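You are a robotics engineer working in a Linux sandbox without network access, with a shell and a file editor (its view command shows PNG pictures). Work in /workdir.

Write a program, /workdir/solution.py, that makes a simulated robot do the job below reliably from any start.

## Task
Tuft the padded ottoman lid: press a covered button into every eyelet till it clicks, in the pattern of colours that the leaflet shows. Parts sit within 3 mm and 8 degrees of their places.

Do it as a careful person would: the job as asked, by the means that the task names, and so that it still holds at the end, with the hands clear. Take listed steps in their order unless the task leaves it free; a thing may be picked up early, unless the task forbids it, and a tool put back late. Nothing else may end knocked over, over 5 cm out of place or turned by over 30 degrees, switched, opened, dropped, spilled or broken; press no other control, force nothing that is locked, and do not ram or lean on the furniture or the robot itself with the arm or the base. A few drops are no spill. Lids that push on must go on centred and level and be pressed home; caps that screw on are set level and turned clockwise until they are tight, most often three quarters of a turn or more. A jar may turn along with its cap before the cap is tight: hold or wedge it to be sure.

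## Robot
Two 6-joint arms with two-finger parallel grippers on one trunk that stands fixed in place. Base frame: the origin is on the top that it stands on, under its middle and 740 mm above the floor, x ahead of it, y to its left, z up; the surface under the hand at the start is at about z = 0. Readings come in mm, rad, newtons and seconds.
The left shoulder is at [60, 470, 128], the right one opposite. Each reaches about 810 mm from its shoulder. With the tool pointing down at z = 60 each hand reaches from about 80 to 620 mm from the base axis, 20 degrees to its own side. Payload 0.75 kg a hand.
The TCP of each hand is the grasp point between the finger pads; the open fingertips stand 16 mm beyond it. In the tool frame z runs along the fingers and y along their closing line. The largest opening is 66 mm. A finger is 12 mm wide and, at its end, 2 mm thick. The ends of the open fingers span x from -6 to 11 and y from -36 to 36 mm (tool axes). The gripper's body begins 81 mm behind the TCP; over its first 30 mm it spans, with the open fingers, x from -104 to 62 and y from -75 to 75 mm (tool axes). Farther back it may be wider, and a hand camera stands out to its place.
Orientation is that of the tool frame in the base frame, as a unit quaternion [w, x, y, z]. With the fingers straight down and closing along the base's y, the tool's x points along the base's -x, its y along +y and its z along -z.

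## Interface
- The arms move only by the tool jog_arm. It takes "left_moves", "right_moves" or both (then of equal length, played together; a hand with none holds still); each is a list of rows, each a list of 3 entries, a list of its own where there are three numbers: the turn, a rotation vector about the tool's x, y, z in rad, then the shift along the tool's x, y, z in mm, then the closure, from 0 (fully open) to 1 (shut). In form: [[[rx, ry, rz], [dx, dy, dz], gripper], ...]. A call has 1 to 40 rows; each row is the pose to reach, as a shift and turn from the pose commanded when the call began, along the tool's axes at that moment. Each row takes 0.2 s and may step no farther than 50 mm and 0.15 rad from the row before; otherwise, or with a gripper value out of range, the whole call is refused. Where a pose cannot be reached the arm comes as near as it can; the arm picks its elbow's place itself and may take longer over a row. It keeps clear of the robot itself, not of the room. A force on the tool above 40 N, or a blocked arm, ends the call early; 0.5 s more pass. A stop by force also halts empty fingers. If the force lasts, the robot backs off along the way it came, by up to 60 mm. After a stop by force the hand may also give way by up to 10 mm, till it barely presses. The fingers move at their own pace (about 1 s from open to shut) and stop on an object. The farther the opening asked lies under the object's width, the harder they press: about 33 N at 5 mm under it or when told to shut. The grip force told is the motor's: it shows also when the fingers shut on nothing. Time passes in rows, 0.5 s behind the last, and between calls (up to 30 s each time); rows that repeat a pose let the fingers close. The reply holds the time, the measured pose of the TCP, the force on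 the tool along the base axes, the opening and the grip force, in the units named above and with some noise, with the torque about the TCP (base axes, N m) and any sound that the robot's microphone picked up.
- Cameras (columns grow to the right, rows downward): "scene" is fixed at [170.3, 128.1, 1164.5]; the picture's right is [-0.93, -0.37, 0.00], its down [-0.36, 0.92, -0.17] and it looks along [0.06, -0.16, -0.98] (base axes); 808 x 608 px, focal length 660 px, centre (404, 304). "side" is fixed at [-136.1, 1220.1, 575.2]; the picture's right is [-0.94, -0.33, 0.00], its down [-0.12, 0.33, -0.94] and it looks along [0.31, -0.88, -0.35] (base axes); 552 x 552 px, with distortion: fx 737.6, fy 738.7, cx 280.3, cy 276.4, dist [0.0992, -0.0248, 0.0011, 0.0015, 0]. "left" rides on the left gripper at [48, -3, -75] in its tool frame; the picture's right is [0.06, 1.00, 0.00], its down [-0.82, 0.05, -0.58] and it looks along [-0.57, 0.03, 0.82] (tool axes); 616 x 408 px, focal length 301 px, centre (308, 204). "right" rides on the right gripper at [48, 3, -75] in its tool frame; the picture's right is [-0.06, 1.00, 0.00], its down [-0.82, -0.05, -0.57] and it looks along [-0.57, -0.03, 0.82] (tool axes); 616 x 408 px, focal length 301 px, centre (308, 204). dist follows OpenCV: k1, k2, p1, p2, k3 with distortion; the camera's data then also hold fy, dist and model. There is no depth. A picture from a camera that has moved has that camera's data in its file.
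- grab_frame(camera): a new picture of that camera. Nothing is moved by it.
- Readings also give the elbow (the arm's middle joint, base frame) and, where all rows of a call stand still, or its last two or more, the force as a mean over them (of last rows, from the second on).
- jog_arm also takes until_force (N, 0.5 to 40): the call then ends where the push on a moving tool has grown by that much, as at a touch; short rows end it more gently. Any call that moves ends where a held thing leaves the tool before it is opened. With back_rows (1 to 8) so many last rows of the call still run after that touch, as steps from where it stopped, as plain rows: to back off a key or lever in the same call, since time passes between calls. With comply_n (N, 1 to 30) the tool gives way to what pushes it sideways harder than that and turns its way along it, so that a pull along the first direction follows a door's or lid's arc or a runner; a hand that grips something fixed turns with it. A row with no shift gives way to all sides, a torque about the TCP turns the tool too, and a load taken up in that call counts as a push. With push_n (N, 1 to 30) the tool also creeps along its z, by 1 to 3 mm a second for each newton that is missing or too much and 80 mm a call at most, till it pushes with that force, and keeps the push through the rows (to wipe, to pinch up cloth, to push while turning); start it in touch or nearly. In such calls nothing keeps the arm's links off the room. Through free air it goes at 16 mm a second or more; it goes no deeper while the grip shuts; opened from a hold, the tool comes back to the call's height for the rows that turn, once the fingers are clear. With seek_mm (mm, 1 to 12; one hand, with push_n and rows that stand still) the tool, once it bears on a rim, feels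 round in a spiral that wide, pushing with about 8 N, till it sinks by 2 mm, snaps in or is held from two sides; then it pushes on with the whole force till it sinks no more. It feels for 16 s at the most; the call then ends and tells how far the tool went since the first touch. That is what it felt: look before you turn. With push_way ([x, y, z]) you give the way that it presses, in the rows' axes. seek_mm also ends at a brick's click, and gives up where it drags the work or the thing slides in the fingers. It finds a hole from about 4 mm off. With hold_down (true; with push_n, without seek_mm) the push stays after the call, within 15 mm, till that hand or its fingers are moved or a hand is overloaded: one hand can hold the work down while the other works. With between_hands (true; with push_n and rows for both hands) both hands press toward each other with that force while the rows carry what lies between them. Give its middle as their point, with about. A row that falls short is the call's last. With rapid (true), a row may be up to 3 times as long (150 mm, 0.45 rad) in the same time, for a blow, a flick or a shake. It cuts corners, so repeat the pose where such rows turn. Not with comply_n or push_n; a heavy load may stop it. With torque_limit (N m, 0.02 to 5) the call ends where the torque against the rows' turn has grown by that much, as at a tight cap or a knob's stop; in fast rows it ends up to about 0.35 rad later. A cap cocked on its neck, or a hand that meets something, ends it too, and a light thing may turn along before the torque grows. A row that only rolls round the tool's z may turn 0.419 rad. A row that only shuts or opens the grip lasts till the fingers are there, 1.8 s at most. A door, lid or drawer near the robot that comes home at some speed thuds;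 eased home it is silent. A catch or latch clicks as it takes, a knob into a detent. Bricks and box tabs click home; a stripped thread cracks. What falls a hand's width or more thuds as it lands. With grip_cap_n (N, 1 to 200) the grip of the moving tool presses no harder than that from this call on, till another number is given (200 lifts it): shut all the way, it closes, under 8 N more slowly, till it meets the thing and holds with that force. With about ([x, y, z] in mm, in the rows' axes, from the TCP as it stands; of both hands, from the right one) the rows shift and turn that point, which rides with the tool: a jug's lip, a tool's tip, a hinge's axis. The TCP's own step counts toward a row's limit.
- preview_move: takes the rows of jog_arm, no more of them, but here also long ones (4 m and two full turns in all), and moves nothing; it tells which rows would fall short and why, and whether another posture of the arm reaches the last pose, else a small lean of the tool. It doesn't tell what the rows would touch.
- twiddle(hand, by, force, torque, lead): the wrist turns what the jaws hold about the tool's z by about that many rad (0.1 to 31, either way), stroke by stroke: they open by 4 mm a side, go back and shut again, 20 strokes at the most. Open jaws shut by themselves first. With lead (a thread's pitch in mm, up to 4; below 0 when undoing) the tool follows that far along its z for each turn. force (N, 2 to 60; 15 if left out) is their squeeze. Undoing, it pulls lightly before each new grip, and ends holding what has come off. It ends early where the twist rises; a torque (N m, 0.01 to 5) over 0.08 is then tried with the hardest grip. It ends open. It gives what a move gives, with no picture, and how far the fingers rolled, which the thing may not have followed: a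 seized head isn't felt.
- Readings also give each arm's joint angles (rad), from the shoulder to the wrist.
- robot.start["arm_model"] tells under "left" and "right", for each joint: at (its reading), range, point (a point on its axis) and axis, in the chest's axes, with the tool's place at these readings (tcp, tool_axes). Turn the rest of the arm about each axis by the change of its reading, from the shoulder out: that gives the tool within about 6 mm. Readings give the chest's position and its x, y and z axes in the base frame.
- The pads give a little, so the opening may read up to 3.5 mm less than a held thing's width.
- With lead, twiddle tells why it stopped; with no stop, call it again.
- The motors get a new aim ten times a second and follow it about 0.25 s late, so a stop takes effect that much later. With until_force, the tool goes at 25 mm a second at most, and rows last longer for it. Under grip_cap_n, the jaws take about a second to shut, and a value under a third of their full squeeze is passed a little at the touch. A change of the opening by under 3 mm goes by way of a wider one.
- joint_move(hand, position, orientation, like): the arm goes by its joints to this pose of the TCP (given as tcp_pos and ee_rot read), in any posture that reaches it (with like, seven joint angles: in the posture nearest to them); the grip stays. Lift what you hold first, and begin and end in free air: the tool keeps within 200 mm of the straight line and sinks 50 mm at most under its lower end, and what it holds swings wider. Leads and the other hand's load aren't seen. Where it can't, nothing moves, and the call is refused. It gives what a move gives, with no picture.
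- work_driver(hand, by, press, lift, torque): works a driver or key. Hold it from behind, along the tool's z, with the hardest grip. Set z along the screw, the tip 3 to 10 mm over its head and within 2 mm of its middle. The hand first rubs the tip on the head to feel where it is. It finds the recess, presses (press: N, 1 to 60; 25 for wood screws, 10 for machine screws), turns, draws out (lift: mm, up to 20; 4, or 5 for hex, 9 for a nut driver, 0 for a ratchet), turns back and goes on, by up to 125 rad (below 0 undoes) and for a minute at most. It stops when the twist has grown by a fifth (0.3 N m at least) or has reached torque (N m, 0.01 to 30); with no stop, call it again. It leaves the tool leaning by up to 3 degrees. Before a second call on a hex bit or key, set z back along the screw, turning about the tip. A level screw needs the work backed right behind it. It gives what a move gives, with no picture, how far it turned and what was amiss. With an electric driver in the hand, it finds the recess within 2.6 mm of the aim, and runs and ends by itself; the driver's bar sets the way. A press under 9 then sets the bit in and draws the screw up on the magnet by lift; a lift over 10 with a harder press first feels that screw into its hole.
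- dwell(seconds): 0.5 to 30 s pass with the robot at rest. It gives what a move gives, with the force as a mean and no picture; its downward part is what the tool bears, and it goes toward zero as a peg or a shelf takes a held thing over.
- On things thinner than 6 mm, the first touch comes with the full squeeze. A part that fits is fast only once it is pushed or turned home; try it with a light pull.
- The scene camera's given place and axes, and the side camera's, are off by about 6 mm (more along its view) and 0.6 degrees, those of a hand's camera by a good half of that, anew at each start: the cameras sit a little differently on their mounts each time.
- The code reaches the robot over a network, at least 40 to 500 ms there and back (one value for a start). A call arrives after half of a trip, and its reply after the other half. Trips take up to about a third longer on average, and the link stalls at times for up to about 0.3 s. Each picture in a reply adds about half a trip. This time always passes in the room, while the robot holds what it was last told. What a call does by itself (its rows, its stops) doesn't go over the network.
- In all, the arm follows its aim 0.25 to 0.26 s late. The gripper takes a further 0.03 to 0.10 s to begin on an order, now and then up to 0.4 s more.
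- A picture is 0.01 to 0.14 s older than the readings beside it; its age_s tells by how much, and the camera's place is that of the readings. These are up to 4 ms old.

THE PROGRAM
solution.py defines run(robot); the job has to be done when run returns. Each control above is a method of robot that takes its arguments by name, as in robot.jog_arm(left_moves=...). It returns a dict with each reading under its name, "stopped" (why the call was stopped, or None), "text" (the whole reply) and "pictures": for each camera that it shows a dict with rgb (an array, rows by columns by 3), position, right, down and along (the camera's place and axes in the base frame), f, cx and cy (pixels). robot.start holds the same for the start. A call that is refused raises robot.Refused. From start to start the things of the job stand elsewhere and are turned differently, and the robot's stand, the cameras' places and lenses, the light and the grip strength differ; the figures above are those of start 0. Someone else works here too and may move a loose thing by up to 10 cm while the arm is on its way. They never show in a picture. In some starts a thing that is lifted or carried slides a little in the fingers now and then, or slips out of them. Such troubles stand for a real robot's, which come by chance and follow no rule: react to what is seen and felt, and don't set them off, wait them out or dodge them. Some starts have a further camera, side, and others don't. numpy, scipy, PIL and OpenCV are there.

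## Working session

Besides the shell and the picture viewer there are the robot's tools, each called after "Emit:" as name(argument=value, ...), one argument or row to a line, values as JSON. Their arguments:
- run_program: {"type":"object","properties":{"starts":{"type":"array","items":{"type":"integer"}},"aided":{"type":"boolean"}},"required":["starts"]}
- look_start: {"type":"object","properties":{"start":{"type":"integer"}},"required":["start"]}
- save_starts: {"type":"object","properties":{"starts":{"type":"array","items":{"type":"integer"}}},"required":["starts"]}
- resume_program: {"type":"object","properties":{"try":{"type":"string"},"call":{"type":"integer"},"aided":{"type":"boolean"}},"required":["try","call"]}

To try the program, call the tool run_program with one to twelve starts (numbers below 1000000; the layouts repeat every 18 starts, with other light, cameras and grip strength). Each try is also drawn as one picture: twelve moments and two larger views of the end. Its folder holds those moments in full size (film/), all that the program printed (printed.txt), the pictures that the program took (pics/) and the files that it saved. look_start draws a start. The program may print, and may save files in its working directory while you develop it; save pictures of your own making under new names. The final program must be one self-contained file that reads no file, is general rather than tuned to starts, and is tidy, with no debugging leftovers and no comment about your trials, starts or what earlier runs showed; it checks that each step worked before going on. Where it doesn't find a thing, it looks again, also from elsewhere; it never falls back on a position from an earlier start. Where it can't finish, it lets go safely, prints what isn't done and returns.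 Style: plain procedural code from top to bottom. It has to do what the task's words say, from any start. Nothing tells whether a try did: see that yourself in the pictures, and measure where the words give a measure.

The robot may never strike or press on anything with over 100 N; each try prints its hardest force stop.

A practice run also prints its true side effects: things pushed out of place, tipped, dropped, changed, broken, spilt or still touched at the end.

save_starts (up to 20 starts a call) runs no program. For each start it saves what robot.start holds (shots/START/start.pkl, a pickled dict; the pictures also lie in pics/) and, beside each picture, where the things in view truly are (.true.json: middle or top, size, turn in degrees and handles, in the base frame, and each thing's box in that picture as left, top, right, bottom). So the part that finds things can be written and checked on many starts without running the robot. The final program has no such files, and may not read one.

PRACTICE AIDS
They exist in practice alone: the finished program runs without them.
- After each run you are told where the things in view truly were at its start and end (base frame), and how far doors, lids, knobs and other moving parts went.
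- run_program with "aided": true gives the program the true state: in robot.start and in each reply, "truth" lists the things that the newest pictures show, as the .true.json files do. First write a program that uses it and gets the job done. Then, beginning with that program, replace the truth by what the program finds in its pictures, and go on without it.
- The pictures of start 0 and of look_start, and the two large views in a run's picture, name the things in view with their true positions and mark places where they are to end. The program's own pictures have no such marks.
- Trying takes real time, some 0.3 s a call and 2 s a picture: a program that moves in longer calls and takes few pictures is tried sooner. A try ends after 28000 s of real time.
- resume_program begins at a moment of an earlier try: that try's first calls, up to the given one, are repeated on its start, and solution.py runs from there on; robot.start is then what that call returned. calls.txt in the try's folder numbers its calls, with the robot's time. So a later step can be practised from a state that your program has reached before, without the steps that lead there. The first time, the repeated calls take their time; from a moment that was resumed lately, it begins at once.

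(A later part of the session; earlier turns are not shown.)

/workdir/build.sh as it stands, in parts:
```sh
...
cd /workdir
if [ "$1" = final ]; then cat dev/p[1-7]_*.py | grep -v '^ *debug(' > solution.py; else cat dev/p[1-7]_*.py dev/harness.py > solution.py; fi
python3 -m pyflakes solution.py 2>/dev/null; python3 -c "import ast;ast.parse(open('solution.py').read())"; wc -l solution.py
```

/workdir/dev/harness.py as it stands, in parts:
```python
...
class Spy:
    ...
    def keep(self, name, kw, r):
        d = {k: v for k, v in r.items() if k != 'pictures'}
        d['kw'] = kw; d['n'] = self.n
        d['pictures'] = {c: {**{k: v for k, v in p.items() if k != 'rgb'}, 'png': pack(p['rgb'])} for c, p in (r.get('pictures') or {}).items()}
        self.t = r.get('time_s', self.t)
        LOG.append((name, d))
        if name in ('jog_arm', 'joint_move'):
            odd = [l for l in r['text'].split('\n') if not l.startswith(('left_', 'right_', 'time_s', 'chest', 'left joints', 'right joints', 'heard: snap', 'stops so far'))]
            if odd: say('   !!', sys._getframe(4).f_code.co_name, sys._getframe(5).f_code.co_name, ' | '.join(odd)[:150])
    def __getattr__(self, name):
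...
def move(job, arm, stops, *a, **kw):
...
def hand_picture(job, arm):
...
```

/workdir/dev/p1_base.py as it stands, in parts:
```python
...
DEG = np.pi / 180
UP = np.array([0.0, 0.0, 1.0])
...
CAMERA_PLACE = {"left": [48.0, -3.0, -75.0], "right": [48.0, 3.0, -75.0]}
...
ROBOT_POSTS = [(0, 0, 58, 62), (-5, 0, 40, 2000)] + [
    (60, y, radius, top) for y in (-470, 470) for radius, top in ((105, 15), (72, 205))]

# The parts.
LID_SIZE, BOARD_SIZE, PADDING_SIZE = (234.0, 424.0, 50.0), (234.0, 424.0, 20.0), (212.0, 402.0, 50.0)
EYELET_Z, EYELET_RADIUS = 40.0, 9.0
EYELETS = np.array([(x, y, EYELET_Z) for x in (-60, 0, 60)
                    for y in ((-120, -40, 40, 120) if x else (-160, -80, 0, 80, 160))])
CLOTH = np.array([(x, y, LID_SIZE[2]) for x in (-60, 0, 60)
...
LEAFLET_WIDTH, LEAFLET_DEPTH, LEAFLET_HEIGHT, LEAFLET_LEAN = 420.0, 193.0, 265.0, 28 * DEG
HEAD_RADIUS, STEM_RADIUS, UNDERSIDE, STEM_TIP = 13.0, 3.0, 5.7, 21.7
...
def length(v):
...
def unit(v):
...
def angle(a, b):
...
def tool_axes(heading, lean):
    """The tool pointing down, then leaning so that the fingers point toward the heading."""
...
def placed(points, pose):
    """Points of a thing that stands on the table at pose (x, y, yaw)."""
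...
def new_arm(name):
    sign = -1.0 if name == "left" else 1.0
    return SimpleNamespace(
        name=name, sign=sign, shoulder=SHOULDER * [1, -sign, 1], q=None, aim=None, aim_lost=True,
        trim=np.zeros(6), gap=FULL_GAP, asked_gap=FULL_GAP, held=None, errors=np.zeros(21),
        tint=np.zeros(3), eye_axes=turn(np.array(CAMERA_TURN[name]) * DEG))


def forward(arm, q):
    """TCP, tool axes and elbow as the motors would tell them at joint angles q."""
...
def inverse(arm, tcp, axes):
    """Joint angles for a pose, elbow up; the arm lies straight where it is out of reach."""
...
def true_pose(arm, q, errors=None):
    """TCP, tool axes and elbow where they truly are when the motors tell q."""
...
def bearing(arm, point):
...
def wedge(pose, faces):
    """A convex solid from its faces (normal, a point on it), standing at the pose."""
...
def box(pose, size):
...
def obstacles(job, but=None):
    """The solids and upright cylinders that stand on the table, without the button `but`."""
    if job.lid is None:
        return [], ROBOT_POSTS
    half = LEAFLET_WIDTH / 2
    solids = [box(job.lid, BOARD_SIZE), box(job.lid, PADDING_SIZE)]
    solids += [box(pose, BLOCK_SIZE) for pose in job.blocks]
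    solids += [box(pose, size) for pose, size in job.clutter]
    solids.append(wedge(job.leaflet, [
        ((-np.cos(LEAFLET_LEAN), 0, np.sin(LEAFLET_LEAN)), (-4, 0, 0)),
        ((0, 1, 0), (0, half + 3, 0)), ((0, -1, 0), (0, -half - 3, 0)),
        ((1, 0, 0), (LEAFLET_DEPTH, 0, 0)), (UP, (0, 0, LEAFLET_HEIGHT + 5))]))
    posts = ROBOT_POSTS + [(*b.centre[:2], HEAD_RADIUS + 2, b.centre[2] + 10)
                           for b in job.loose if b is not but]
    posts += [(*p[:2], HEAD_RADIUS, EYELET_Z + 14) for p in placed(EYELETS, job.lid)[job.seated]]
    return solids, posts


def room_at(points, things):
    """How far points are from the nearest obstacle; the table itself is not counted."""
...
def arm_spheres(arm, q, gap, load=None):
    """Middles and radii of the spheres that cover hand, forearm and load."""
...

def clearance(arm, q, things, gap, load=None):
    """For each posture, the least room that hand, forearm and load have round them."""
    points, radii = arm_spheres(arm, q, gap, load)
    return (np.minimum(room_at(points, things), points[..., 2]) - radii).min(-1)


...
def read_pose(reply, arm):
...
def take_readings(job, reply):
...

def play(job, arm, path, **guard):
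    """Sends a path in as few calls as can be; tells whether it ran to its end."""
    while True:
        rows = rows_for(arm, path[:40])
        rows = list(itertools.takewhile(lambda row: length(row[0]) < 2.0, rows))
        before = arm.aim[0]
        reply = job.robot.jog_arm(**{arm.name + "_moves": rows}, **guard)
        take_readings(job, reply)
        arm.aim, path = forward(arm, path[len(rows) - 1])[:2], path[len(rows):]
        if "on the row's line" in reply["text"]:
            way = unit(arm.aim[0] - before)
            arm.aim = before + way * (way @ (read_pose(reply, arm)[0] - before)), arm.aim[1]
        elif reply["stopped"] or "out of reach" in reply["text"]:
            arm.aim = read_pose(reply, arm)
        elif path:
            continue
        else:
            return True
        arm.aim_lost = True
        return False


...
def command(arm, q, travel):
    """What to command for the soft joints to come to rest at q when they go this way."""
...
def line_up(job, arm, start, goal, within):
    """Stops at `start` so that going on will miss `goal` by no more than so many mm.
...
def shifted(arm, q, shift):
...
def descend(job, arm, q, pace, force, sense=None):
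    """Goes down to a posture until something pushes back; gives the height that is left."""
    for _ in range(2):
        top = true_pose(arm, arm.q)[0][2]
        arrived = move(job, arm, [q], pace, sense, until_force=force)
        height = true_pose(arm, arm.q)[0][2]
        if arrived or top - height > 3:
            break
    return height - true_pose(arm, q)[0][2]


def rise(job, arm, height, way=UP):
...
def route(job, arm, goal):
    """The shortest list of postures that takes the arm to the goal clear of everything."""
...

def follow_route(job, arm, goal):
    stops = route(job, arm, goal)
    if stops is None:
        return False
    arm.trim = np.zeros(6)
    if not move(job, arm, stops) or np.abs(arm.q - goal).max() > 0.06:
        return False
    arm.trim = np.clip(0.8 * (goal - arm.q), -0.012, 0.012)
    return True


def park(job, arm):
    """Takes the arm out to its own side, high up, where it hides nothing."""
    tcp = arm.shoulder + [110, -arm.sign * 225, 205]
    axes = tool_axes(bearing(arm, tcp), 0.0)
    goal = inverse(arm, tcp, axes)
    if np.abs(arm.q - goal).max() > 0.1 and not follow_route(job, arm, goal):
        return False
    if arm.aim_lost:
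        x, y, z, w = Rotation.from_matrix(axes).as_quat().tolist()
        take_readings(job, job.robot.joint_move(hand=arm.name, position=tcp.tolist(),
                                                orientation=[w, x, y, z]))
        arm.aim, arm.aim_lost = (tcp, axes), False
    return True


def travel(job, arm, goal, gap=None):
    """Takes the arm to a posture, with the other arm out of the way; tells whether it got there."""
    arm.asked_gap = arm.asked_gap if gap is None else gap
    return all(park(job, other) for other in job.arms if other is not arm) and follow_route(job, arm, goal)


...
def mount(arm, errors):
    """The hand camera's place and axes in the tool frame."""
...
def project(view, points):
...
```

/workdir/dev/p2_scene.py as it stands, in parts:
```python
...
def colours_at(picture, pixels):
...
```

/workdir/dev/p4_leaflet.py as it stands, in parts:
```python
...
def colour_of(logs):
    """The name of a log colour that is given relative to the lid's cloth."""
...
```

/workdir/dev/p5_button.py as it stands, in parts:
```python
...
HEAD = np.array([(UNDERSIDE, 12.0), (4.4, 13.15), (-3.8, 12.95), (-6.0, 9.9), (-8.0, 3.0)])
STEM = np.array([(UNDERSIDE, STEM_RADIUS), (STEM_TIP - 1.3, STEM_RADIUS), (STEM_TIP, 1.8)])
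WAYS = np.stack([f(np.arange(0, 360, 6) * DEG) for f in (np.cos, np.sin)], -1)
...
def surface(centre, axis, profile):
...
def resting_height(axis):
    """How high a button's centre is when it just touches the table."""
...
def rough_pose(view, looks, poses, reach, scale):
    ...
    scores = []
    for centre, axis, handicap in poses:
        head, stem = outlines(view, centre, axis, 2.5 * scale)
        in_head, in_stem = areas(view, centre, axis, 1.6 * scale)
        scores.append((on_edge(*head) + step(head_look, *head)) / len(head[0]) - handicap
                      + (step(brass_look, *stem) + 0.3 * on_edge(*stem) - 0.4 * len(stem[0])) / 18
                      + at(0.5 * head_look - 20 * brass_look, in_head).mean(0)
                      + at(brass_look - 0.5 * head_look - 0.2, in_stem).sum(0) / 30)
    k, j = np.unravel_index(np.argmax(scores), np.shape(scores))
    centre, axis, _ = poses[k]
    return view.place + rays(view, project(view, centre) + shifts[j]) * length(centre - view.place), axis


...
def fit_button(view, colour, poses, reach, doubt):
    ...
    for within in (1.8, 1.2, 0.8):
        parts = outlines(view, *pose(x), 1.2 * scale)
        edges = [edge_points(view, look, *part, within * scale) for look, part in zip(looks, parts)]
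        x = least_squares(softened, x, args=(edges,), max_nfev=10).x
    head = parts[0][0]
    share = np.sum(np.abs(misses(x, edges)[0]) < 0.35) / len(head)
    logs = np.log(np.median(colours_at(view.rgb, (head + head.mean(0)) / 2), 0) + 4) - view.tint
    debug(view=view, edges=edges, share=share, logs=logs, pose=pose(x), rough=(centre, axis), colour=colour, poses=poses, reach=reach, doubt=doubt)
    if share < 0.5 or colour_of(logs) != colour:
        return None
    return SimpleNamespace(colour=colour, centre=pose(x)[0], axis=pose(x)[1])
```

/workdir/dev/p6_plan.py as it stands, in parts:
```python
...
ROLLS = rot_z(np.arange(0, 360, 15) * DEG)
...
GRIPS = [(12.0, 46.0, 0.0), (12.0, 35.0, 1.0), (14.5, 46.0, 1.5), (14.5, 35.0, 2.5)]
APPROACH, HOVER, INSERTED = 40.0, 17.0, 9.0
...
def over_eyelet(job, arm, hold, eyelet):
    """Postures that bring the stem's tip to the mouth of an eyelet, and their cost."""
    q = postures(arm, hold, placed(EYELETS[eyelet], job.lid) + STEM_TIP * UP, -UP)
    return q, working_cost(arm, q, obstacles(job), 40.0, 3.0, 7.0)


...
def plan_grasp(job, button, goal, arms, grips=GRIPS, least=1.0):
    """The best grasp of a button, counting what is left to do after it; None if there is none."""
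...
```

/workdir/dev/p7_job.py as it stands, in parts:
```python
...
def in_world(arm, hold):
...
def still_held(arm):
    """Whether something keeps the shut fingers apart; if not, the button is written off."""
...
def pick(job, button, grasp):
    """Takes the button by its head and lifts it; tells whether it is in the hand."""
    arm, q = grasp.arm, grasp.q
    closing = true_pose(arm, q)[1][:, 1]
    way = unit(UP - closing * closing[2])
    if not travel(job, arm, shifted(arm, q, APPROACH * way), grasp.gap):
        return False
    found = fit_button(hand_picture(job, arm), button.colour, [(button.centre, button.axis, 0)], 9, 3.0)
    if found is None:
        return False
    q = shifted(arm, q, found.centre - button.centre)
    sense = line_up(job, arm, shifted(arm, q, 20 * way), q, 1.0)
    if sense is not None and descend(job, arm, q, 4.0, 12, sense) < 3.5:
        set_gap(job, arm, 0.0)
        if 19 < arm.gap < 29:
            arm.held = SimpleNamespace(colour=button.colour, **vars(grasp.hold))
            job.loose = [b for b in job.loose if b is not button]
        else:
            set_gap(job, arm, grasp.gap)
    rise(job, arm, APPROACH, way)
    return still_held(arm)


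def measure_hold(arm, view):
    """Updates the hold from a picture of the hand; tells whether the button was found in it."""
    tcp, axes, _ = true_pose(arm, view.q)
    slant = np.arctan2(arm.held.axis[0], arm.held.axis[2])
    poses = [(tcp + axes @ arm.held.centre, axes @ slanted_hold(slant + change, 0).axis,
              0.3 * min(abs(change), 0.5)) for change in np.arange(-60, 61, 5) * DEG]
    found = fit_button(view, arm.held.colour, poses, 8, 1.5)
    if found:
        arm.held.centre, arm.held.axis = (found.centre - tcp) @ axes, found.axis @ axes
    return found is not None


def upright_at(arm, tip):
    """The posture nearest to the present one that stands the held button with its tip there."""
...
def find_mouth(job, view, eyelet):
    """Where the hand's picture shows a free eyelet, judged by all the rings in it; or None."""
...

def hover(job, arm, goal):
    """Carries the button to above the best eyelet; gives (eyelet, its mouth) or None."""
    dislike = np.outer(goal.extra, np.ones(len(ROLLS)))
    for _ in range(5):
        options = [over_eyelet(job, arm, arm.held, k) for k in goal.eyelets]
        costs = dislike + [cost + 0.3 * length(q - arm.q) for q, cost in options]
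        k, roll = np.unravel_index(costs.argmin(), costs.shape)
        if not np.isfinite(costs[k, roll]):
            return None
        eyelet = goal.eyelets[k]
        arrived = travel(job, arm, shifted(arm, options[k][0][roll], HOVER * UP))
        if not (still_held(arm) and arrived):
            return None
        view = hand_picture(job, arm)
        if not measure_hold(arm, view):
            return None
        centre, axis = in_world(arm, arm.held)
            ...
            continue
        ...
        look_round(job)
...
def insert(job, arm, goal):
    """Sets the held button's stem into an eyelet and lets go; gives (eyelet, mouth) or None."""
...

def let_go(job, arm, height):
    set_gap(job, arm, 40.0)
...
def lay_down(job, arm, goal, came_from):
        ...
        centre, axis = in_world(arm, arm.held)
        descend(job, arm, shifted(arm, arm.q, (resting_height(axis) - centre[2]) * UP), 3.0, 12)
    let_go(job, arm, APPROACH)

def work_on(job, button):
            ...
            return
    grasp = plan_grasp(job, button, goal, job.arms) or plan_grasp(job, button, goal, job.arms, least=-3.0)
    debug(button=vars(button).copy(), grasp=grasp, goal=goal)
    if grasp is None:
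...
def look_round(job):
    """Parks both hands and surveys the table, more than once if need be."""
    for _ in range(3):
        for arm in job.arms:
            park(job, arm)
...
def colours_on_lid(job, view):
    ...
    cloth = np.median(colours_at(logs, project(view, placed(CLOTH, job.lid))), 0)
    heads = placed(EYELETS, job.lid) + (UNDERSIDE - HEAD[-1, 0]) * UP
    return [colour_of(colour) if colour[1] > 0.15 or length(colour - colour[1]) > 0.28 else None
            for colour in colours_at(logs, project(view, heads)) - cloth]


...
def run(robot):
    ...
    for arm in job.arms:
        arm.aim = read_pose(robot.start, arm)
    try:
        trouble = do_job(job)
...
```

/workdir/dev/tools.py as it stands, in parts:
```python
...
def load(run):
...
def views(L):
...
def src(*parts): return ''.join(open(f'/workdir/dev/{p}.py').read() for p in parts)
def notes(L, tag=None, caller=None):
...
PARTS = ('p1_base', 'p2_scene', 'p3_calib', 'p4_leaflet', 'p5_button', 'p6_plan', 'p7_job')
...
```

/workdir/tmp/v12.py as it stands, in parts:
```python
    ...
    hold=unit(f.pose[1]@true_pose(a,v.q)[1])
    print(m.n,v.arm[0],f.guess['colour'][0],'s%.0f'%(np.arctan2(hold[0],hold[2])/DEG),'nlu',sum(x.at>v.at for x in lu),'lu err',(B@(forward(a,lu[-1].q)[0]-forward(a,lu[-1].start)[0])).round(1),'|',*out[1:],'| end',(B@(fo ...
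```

View /workdir/tmp/m0.png

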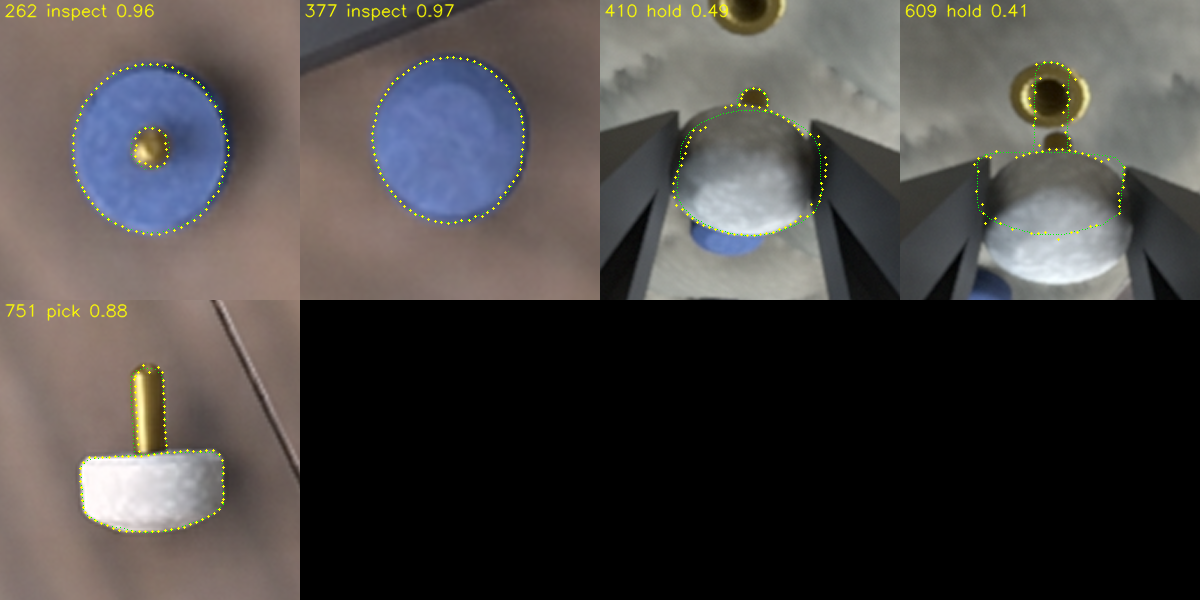

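```bash
cd /workdir && sed -i "s/f.guess\['colour'\]/(f.guess['colour'] if hasattr(f,'guess') else f.colour)/" tmp/v12.py tmp/v7.py && python3 tmp/v12.py 011_start1 | cut -c1-170; python3 tmp/v12.py 010_start3 | cut -c1-170
```

```text
true lid [331.57 -62.02  -0.2 ] est [333.46 -63.14  -0.52]
59 r r s23 nlu 1 lu err [ 1.8 -1.  -0.1] | [ 0.3 -1.   7.2] t1 [-1.  -0.2 -6.8] t1 | end [0.7 0.1 0.7] F [ 2. -0.  4.]
83 l r s23 nlu 1 lu err [1.1 0.1 1.2] | [-1.   1.9  8.2] t0 [-1.  -0.1 -7.8] t1 | end [ 1.4 -1.   0.5] F [0. 1. 4.]
122 l r s17 nlu 2 lu err [ 0.6 -0.4  2.9] | [-0.3 -0.5 10.2] t4 [-0.6  0.9 -7.8] t3 | end [ 0.7  0.3 -0.1] F [0. 1. 2.]
291 r b s36 nlu 1 lu err [ 0.9 -0.7 -0.1] | [-0.1 -1.8  6.2] t2 [ 0.1 -0.8 -6.8] t2 | end [1.  0.1 2.1] F [3. 1. 3.]
333 r b s30 nlu 2 lu err [ 0.6 -1.2 -0.1] | [-1.3 -1.8  7.2] t1 [-0.6  0.4 -5.8] t1 | end [1.1 0.3 1.6] F [3. 1. 4.]
356 r b s31 nlu 1 lu err [ 0.9 -1.5  0.1] | [-0.5 -1.7  6.2] t1 [ 0.2  0.4 -8.8] t1 | end [ 1.3  0.1 -0.2] F [ 0. -1.  2.]
431 r w s23 nlu 1 lu err [-0.1 -1.6 -0.1] | [-1.2 -1.8  7.2] t1 [-0.2  0.1 -7.8] t1 | end [ 0.5 -0.1  0.5] F [ 0. -1.  2.]
472 l w s22 nlu 1 lu err [2.8 2.1 1.2] | [1.2 3.  7.2] t1 [-0.8  0.  -7.8] t1 | end [ 0.7 -0.7  1.4] F [2. 0. 2.]
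540 r w s24 nlu 1 lu err [ 0.7 -1.6  0.7] | [ 0.5 -1.6  6.2] t1 [ 2.1 -0.1 -3.8] t5 | end [3.2 0.  5.5] F [ 0. -1.  6.]
561 r w s27 nlu 1 lu err [-0.2 -0.6  0. ] | [-2.9 -0.4  6.2] t4 [-0.7 -0.4 -2.8] t3 | end [2.3 0.4 6. ] F [ 1. -0.  6.]
566 r w s30 nlu 1 lu err [-0.1 -0.6 -2.1] | [ 2.3 -2.3  3.2] t1 [ 5.1 -1.2 -1.8] t9 | end [ 2.5 -0.3  7.3] F [2. 0. 9.]
588 r w s22 nlu 1 lu err [-0.9 -0.5 -0.2] | [-2.3 -0.5  6.2] t1 [-0.2  0.2 -7.8] t1 | end [1.  0.6 0.6] F [0. 0. 2.]
649 l w s31 nlu 2 lu err [ 0.2 -0.5 -0.1] | [-0.6  1.5  5.2] t2 [ 0.3  1.  -6.8] t6 | end [ 1.8 -0.5  2.3] F [2. 1. 2.]
691 l w s28 nlu 1 lu err [ 3.1 -0.4  0.2] | [2.9 0.1 5.2] t10 [ 0.8  2.2 -6.8] t10 | end [0.7 1.7 3.6] F [3. 1. 3.]
696 l w s28 nlu 1 lu err [ 1.2  1.2 -1.8] | [3.4 2.6 3.2] t2 [ 4.3  0.5 -1.8] t6 | end [ 2.5 -0.2  6.7] F [ 1. -1.  9.]
702 l w s33 nlu 2 lu err [ 0.2  1.3 -0.9] | [-1.4  1.5  4.2] t2 [-0.6  0.8 -8.8] t2 | end [1.4 0.2 0.9] F [ 3. -0.  4.]
777 r w s26 nlu 1 lu err [ 1.5 -1.3 -0.8] | [ 0.8 -1.9  5.2] t0 [ 1.5  0.3 -6.8] t7 | end [2.1 0.7 1.9] F [0. 1. 2.]
true lid [386.  23.   0.] est [382.33  29.25  -0.73]
```

```bash
cd /workdir && cat > tmp/v14.py <<'E'
import sys; sys.path.insert(0,'/workdir/dev')
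from tools import *
exec(src(*PARTS))
X=[];Y=[];W=[];Z=[]
for run in sys.argv[1:]:
  L=load(run); N=notes(L,'line_up'); M=notes(L,'move','descend'); V=views(L)
  for k,x in enumerate(N):
    v=[v for v in V if v.at<x.at][-1]
    last=k+1==len(N) or not np.allclose(N[k+1].start,x.start)
    m=[m for m in M if m.at>x.at][:1]
    if last and m and v.caller=='pick' and m[0].n==x.n+1 and abs(L[m[0].at-1][1][x.arm+'_wrist_force'][2])<6:
        X.append((x.q-x.start)*x.sense*1000); Y.append((m[0].q-m[0].stops[-1])*x.sense*1000); W.append(np.abs(x.goal-x.start)*1000)
        a=new_arm(x.arm); Z.append(forward(a,m[0].q)[0]-forward(a,m[0].stops[-1])[0])
X,Y,W,Z=map(np.array,(X,Y,W,Z)); print(len(X),'tcp',Z.mean(0),Z.std(0))
for j in range(6):
    g=W[:,j]>8
    p=np.polyfit(X[g,j],Y[g,j],1) if g.sum()>3 else [0,0]
    print(j,'n',g.sum(),'res %.1f+-%.1f end %.1f+-%.1f slope %.2f after %.1f'%(X[g,j].mean(),X[g,j].std(),Y[g,j].mean(),Y[g,j].std(),p[0],np.std(Y[g,j]-np.polyval(p,X[g,j]))),'| short moves: n',(~g).sum(),'res %.1f+-%.1f end %.1f+-%.1f'%(X[~g,j].mean(),X[~g,j].std(),Y[~g,j].mean(),Y[~g,j].std()))
E
python3 tmp/v14.py 011_start1 010_start3 2>/dev/null
```

```text
29 tcp [-0.34 -0.03 -0.3 ] [0.65 0.84 0.91]
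0 n 0 res nan+-nan end nan+-nan slope 0.00 after nan | short moves: n 29 res -1.2+-2.3 end 1.4+-1.3
1 n 28 res -0.6+-4.1 end 1.9+-3.6 slope 0.02 after 3.6 | short moves: n 1 res -2.6+-0.0 end 1.2+-0.0
2 n 29 res 0.2+-6.2 end -1.6+-5.0 slope 0.26 after 4.8 | short moves: n 0 res nan+-nan end nan+-nan
3 n 15 res 2.8+-4.4 end -2.0+-4.6 slope -0.22 after 4.5 | short moves: n 14 res -0.2+-1.7 end 1.8+-1.8
4 n 29 res 2.0+-4.5 end -2.6+-5.1 slope -0.23 after 5.0 | short moves: n 0 res nan+-nan end nan+-nan
5 n 21 res 0.9+-7.9 end -2.6+-6.0 slope 0.21 after 5.8 | short moves: n 8 res 2.2+-3.6 end 1.1+-2.7
```

```bash
cd /workdir && python3 - <<'E'
p='dev/p1_base.py'; s=open(p).read()
s=s.replace('''for radius, top in ((105, 15), (72, 205))]
''','''for radius, top in ((105, 15), (72, 205))]
# The robot keeps points (x, y, z) of the hand, on both sides, some way (radius) from an upright
# line (top) in the arm's foot.
FOOT_GUARD = np.array([(x, side * y, z, radius, top) for side in (-1, 1)
                       for x, y, z, radius, top in ((0, 31, -24, 146, 47), (-9, 23, -92, 213, -25))])
WALL_X = 688.0
''')
s=s.replace('''    if job.lid is None:
        return [], ROBOT_POSTS
    half = LEAFLET_WIDTH / 2
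    solids = [box(job.lid, BOARD_SIZE), box(job.lid, PADDING_SIZE)]
''','''    solids = [wedge((WALL_X, 0, 0), [((-1, 0, 0), (0, 0, 0))])]
    if job.lid is None:
        return solids, ROBOT_POSTS
    half = LEAFLET_WIDTH / 2
    solids += [box(job.lid, BOARD_SIZE), box(job.lid, PADDING_SIZE)]
''')
s=s.replace('''def clearance(arm, q, things, gap, load=None):
    """For each posture, the least room that hand, forearm and load have round them."""
    points, radii = arm_spheres(arm, q, gap, load)
    return (np.minimum(room_at(points, things), points[..., 2]) - radii).min(-1)
''','''def room_at_foot(arm, q):
    tcp, axes, _ = forward(arm, q)
    points = tcp[..., None, :] + FOOT_GUARD[:, :3] @ np.swapaxes(axes, -1, -2)
    over = np.maximum(points[..., 2] - FOOT_GUARD[:, 4], 0)
    return (np.hypot(length(points[..., :2] - arm.shoulder[:2]), over) - FOOT_GUARD[:, 3]).min(-1)


def clearance(arm, q, things, gap, load=None):
    """For each posture, the least room that hand, forearm and load have round them."""
    points, radii = arm_spheres(arm, q, gap, load)
    room = (np.minimum(room_at(points, things), points[..., 2]) - radii).min(-1)
    return np.minimum(room, room_at_foot(arm, q))
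''')
s=s.replace('''        before = arm.aim[0]
''','')
s=s.replace('''        if "on the row's line" in reply["text"]:
            way = unit(arm.aim[0] - before)
            arm.aim = before + way * (way @ (read_pose(reply, arm)[0] - before)), arm.aim[1]
        elif reply["stopped"] or "out of reach" in reply["text"]:
            arm.aim = read_pose(reply, arm)
        elif path:
            continue
        else:
            return True
        arm.aim_lost = True
        return False
''','''        arm.parked = False
        if reply["stopped"] or "out of reach" in reply["text"]:
            guess_aim(arm)
            return False
        if not path:
            return True
''')
s=s.replace('''def play(job, arm, path, **guard):
    """Sends a path in as few calls as can be; tells whether it ran to its end."""
''','''def guess_aim(arm):
    """After a stop the pose last commanded is not known, so it is judged from the readings."""
    arm.trim = np.zeros(6)
    arm.aim = forward(arm, command(arm, arm.q, 0.0))[:2]


def play(job, arm, path, **guard):
    """Sends a path in as few calls as can be; tells whether it ran to its end."""
''')
s=s.replace("aim=None, aim_lost=True,","aim=None, parked=False,")
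s=s.replace("    for _ in range(3):\n        back =","    for _ in range(2):\n        back =")
old=s[s.index('def follow_route'):s.index('def travel')]
new='''def follow_route(job, arm, goal):
    for _ in range(2):
        stops, arm.trim = route(job, arm, goal), np.zeros(6)
        if stops is None or not move(job, arm, stops):
            return False
        if length(forward(arm, arm.q)[0] - forward(arm, goal)[0]) < 12:
            arm.trim = np.clip(0.8 * (goal - arm.q), -0.012, 0.012)
            return True
        guess_aim(arm)
    return False


def park(job, arm):
    """Takes the arm out to its own side, high up, where it hides nothing.

    The last bit goes by the joints, after which the pose last commanded is known exactly.
    """
    tcp = arm.shoulder + [110, -arm.sign * 225, 205]
    axes = tool_axes(bearing(arm, tcp), 0.0)
    if not arm.parked and any(follow_route(job, arm, inverse(arm, tcp, axes)) for _ in range(2)):
        x, y, z, w = Rotation.from_matrix(axes).as_quat().tolist()
        take_readings(job, job.robot.joint_move(hand=arm.name, position=tcp.tolist(),
                                                orientation=[w, x, y, z]))
        arm.aim, arm.parked = (tcp, axes), True
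    return arm.parked


'''
s=s.replace(old,new)
open(p,'w').write(s)

p='dev/p6_plan.py'; s=open(p).read()
s=s.replace("obstacles(job), 40.0, 3.0, 7.0)","obstacles(job), 40.0, -2.0, 6.0)")
open(p,'w').write(s)

p='dev/p5_button.py'; s=open(p).read()
s=s.replace("    k, j = np.unravel_index(np.argmax(scores), np.shape(scores))","    scores -= 0.15 * (length(shifts) / (reach * scale)) ** 2\n    k, j = np.unravel_index(scores.argmax(), scores.shape)")
s=s.replace("share < 0.5 or","share < 0.42 or")
open(p,'w').write(s)

p='dev/p7_job.py'; s=open(p).read()
s=s.replace("0.3 * min(abs(change), 0.5))","0.5 * min(abs(change), 0.6))")
old=s[s.index('def hover'):s.index('def let_go')]
new='''def lookout(arm, q, mouth):
    """A posture above `q` from which the camera sees the eyelet clear of the held button."""
    tcp, axes, _ = true_pose(arm, shifted(arm, q, HOVER * UP))
    eye = tcp + axes @ mount(arm, arm.errors)[0]
    ahead = unit((mouth - eye) * [1, 1, 0])
    points = surface(tcp + axes @ arm.held.centre, axes @ arm.held.axis, np.vstack([HEAD, STEM]))
    shadow = eye + (points - eye) * (mouth - eye)[2] / (points - eye)[:, 2:]
    return shifted(arm, q, HOVER * UP + max(EYELET_RADIUS + 8 - ((shadow - mouth) @ ahead).min(), 0) * ahead)


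def hover(job, arm, goal):
    """Carries the button to above the best eyelet; gives (eyelet, its mouth) or None."""
    dislike = np.outer(goal.extra, np.ones(len(ROLLS)))
    for attempt in range(5):
        options = [over_eyelet(job, arm, arm.held, k) for k in goal.eyelets]
        costs = dislike + [cost + 0.3 * length(q - arm.q) for q, cost in options]
        k, roll = np.unravel_index(costs.argmin(), costs.shape)
        if not np.isfinite(costs[k, roll]):
            return None
        eyelet = goal.eyelets[k]
        arrived = travel(job, arm, lookout(arm, options[k][0][roll], placed(EYELETS[eyelet], job.lid)))
        if not still_held(arm):
            return None
        view = hand_picture(job, arm)
        if arrived and measure_hold(arm, view):
            if angle(in_world(arm, arm.held)[1], -UP) > 10 * DEG:
                continue
            mouth = find_mouth(job, view, eyelet)
            if mouth is not None:
                return eyelet, mouth
        dislike[k] += 3.0 * (ROLLS[:, 0] @ ROLLS[roll, 0] > 0.9)
        if attempt == 2:
            look_round(job)
    return None


def insert(job, arm, goal):
    """Sets the held button's stem into an eyelet and lets go; gives (eyelet, mouth) or None.

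    A touch drives the soft hand away from its camera, so the stem is aimed a little short.
    """
    for short in (0.3, 1.8, -1.0, 3.0):
        target = hover(job, arm, goal)
        if target is None:
            return None
        tcp, axes, _ = true_pose(arm, arm.q)
        ahead = unit((target[1] - tcp - axes @ CAMERA_PLACE[arm.name]) * [1, 1, 0])
        q = upright_at(arm, target[1] - short * ahead)
        sense = line_up(job, arm, shifted(arm, q, 6 * UP), q, 0.5)
        if sense is None:
            return None
        left = descend(job, arm, shifted(arm, q, -INSERTED * UP), 2.5, 12, sense)
        if 3.5 < left < 6.5:
            left = descend(job, arm, shifted(arm, q, -(INSERTED + 6) * UP), 2.5, 12, sense) - 6
        if still_held(arm) and left < 3.5:
            let_go(job, arm, 28.0)
            return target
        rise(job, arm, HOVER + INSERTED - left)
        if not still_held(arm):
            return None
    return None


'''
s=s.replace(old,new)
s=s.replace('''    rise(job, arm, APPROACH, way)
    return still_held(arm)
''','''    rise(job, arm, APPROACH, way)
    if still_held(arm):
        measure_hold(arm, hand_picture(job, arm))
    return still_held(arm)
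''')
s=s.replace('''        descend(job, arm, shifted(arm, arm.q, (resting_height(axis) - centre[2]) * UP), 3.0, 12)
''','''        descend(job, arm, shifted(arm, arm.q, (resting_height(axis) - centre[2] - 5) * UP), 3.0, 12)
''')
s=s.replace('''    grasp = plan_grasp(job, button, goal, job.arms) or plan_grasp(job, button, goal, job.arms, least=-3.0)
''','''    grasp = next(filter(None, (plan_grasp(job, button, goal, job.arms, GRIPS, least)
                               for least in (1.0, -3.0, -8.0))), None)
''')
s=s.replace('''    heads = placed(EYELETS, job.lid) + (UNDERSIDE - HEAD[-1, 0]) * UP
    return [colour_of(colour) if colour[1] > 0.15 or length(colour - colour[1]) > 0.28 else None
            for colour in colours_at(logs, project(view, heads)) - cloth]
''','''    heads = placed(EYELETS, job.lid)[:, None] + np.c_[8.5 * WAYS, np.full(len(WAYS), 11.0)]
    return [colour_of(colour) if colour[1] > 0.15 or length(colour - colour[1]) > 0.28 else None
            for colour in np.median(colours_at(logs, project(view, heads)), 1) - cloth]
''')
s=s.replace('''        arm.aim = read_pose(robot.start, arm)
''','''        guess_aim(arm)
''')
open(p,'w').write(s)
p='dev/harness.py'; s=open(p).read()
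s=s.replace("'heard: snap', 'stops so far'))]","'heard: snap', 'stops so far'))]\n            odd = [l.replace('the force on the tool changed by as much as was asked; the commanded pose now lies on the row', 'touch')[:110] for l in odd]")
open(p,'w').write(s)
E
grep -n "aim_lost" dev/p*.py; OMP_NUM_THREADS=1 OPENBLAS_NUM_THREADS=1 python3 tmp/bench.py pi,pr,ho; ./build.sh; cat tmp/t18.py
```

```text
011_start1 751 pick white True 0.88 [-0.2  2.4 -1.2] tilt 97 -6
('hold', 'blue') 7 bad 0 share 0.96 min 0.86 dz -0.1+-1.3 dtilt 0.9 t 0.29
('hold', 'red') 21 bad 0 share 0.96 min 0.91 dz 1.1+-1.4 dtilt 0.8 t 0.33
('hold', 'white') 29 bad 0 share 0.86 min 0.53 dz -0.4+-1.4 dtilt 1.7 t 0.30
('pick', 'blue') 7 bad 0 share 0.99 min 0.93 dz -1.7+-0.6 dtilt 1.2 t 0.18
('pick', 'red') 7 bad 0 share 0.96 min 0.88 dz -0.5+-2.3 dtilt 0.8 t 0.23
('pick', 'white') 18 bad 1 share 0.94 min 0.88 dz -1.2+-1.7 dtilt 1.4 t 0.19
('press', 'blue') 3 bad 0 share 1.00 min 0.99 dz -0.9+-0.3 dtilt 2.5 t 0.16
('press', 'red') 5 bad 0 share 0.99 min 0.97 dz -1.0+-1.8 dtilt 1.2 t 0.20
('press', 'white') 6 bad 0 share 0.86 min 0.76 dz -1.3+-1.0 dtilt 1.9 t 0.19
1698 solution.py
import sys; sys.path.insert(0,'/workdir/dev')
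from tools import *
DBG={}
def debug(**k): DBG.update(k)
exec(src('p1_base','p2_scene','p3_calib','p4_leaflet','p5_button','p6_plan','p7_job'))
def make_job(k):
    L=load('00[78]_start%d'%k); v=scenes(L)[-1]
    r=[d for n,d in L if n in('jog_arm','joint_move')][-1]
    job=SimpleNamespace(robot=None,arms=[new_arm("left"),new_arm("right")],scene=None,lid=None,pattern=[dict(w='white',b='blue',r='red')[c] for c in 'wbbwrwrwrwbbw'],loose=[],seated=np.zeros(13,bool),clicked=False,empty_places=[],hard_places=[],failed_grasps=[])
    take_readings(job,r)
    global take_picture
    take_picture=lambda job,name: v
    survey(job); return job
if __name__=='__main__':
  for k in map(int,sys.argv[1:]):
    job=make_job(k); T=[t for t in truth0(k) if t['name']=='covered button']; t0=time.time()
    lid=[t for t in truth0(k) if 'lid' in t['name']][0]; off=np.r_[job.lid[:2]-lid['centre'][:2],0]
    out=[]
    while job.loose:
        b=next_button(job); t=min(T,key=lambda t:length(b.centre-t['centre'])); goal=plan_goal(job,b)
        if t['tilt']<20:
            b.centre[2]=t['centre'][2]+6.7
            g=plan_grasp(job,b,goal,job.arms); out.append('%s:'%b.colour[0]+(g and '%s%.0f/%.0f%s'%(g.arm.name[0],np.arctan2(g.hold.axis[0],g.hold.axis[2])/DEG,g.cost,'' if g.direct else 'X') or 'NONE(%d,%d)'%tuple(b.centre[:2])))
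            if g and g.direct:
                c=[over_eyelet(job,g.arm,g.hold,e)[1].min() for e in goal.eyelets]+goal.extra; job.seated[goal.eyelets[c.argmin()]]=True
            else: job.seated[goal.eyelets[goal.extra.argmin()]]=True
        else:
            s=[]
            for yaw in np.arange(0,360,45)*DEG:
                b.axis=tilted(t['tilt']*DEG,yaw); b.centre[2]=resting_height(b.axis)
                g=plan_grasp(job,b,goal,job.arms); s.append(g and '%.0f%s'%(np.arctan2(g.hold.axis[0],g.hold.axis[2])/DEG,'' if g.direct else 'X') or '-')
            out.append('%s:T%d[%s]'%(b.colour[0],t['tilt'],' '.join(s))); job.seated[goal.eyelets[goal.extra.argmin()]]=True
        job.loose.remove(b) if False else None; job.loose=[x for x in job.loose if x is not b]
    print(k,' '.join(out),'%.0fs'%(time.time()-t0))
```

```bash
cd /workdir && sed -i 's/failed_grasps=\[\]/tried_grasps=[]/; s/b=next_button(job);/b=next(filter(None,(next_button(job,c) for c in ("red","blue","white"))));/' tmp/t18.py && export OMP_NUM_THREADS=1 OPENBLAS_NUM_THREADS=1 && (python3 tmp/t18.py 0 1 2 3 4 5 6 7 8 > tmp/a.txt 2>&1 & python3 tmp/t18.py 9 10 11 12 13 14 15 16 17 > tmp/b.txt 2>&1; wait; cat tmp/a.txt tmp/b.txt)
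```

```text
0 r:l23/0 r:l23/1 r:T150[142X 142X - - 165X - - 142X] b:l23/0 b:r23/0 b:r-30/18X b:r23/0 w:r23/0 w:l23/0 w:l23/0 w:l23/0 w:l23/0 w:T97[- - 105X - - - 68X -] 5s
1 r:r23/1 r:l23/1 r:l23/1 b:l23/0 b:r30/3 b:r-38/21X b:r23/1 w:l23/1 w:r23/0 w:l23/1 w:l23/1 w:r23/0 w:l30/1 4s
2 r:l23/0 r:r23/0 r:l23/0 b:l23/0 b:r23/0 b:l23/0 b:r-15/20X w:r23/0 w:l23/1 w:r23/4 w:r23/0 w:T59[45 45 - -60X 68X 45 - 45] w:l23/1 4s
3 r:r-15/7 r:r23/0 r:l23/0 b:T58[45 45 45 45 30 30 30 30] b:r23/2 b:T59[30 38 45 68X 75X 38 45 45] b:r23/0 w:r23/0 w:r23/0 w:l23/0 w:l23/0 w:l23/0 w:l23/0 5s
4 r:l23/0 r:l23/1 r:r23/1 b:r23/0 b:r23/0 b:r23/0 b:r23/0 w:l23/0 w:l23/0 w:l23/0 w:r23/0 w:l23/0 w:l23/0 4s
5 r:T165[172X 142X 142X 142X 135X 158X 172X 172X] r:l23/0 r:r23/0 b:r23/2 b:l23/0 b:r23/0 b:l23/0 w:l23/2 w:l23/0 w:l23/0 w:r23/0 w:l45/5 w:NONE(564,278) 6s
6 r:r23/0 r:l23/0 r:l23/1 b:r23/0 b:r23/0 b:r23/0 b:r23/0 w:r23/0 w:r23/0 w:l23/0 w:l23/0 w:l30/2 w:T97[82X 82X 68X 82X 82X 52X 60X 60X] 6s
7 r:r23/1 r:l23/0 r:l23/0 b:T97[68X 68X 60X 68X 113X 113X 105X 98X] b:r23/1 b:l23/0 b:r23/0 w:l23/1 w:l38/4 w:l23/0 w:r23/2 w:l23/0 w:l23/0 5s
8 r:l23/1 r:l23/0 r:r23/0 b:T97[98X 90X 75X 52X 52X 60X 60X 82X] b:r23/0 b:l23/0 b:r23/1 w:l23/0 w:r23/0 w:l23/0 w:r30/3 w:l23/0 w:l23/0 5s
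9 r:l23/0 r:l23/0 r:r23/0 b:r23/0 b:r23/0 b:l23/0 b:r23/1 w:l23/0 w:l-15/9 w:l30/0 w:l23/0 w:r23/0 w:r23/4 4s
10 r:r23/0 r:l23/0 r:r23/0 b:l23/0 b:T165[150X 165X 135X 135X 135X 142X 158X 142X] b:l23/0 b:r15/4 w:r23/1 w:l23/0 w:l23/0 w:T58[38 30 30 30 30 30 52X 38] w:T58[- - 45 - - - 68X -] w:l23/2 8s
11 r:r23/1 r:l23/0 r:l23/0 b:r23/1 b:l23/0 b:r23/0 b:r23/1 w:r23/0 w:r23/0 w:l23/0 w:r23/0 w:l23/0 w:l23/0 3s
12 r:r23/0 r:l23/0 r:l23/0 b:T97[90X -82X 90X 90X 68X 90X 90X 68X] b:r23/1 b:l23/1 b:r23/0 w:l23/0 w:l23/0 w:r23/0 w:l23/1 w:l23/0 w:T97[- - 113X - - - 68X -] 5s
13 r:T165[142X 158X 142X 142X 135X 150X 142X 165X] r:l23/0 r:r23/0 b:l23/0 b:r23/0 b:l23/0 b:r23/1 w:r23/1 w:l38/6 w:T97[75X 68X 98X 113X 98X 60X 68X 68X] w:r23/0 w:l23/0 w:T165[142X 142X 142X 165X 158X 135X 150X 142X] 9s
14 r:r23/0 r:l23/0 r:r23/1 b:l23/0 b:l23/0 b:r23/0 b:r23/1 w:l23/1 w:r23/0 w:l23/1 w:r23/0 w:r23/0 w:l23/0 5s
15 r:l23/0 r:l23/0 r:r23/0 b:r23/0 b:r23/0 b:l23/0 b:l23/1 w:l23/0 w:l23/0 w:l23/0 w:l23/1 w:r23/0 w:r23/0 4s
16 r:r23/0 r:l23/0 r:l30/1 b:r23/1 b:l23/0 b:r23/0 b:r23/0 w:l23/0 w:l23/0 w:r23/0 w:l30/1 w:T97[75X 60X 60X 60X 52X 90X 98X 82X] w:T97[- - 105X - - - 68X -] 6s
17 r:l23/1 r:r23/0 r:l23/0 b:l23/0 b:r23/0 b:T59[30 30 30 38 52X 75X 60X 38] b:l23/0 w:r23/0 w:l23/0 w:l23/0 w:l23/0 w:r23/0 w:r23/0 4s
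```

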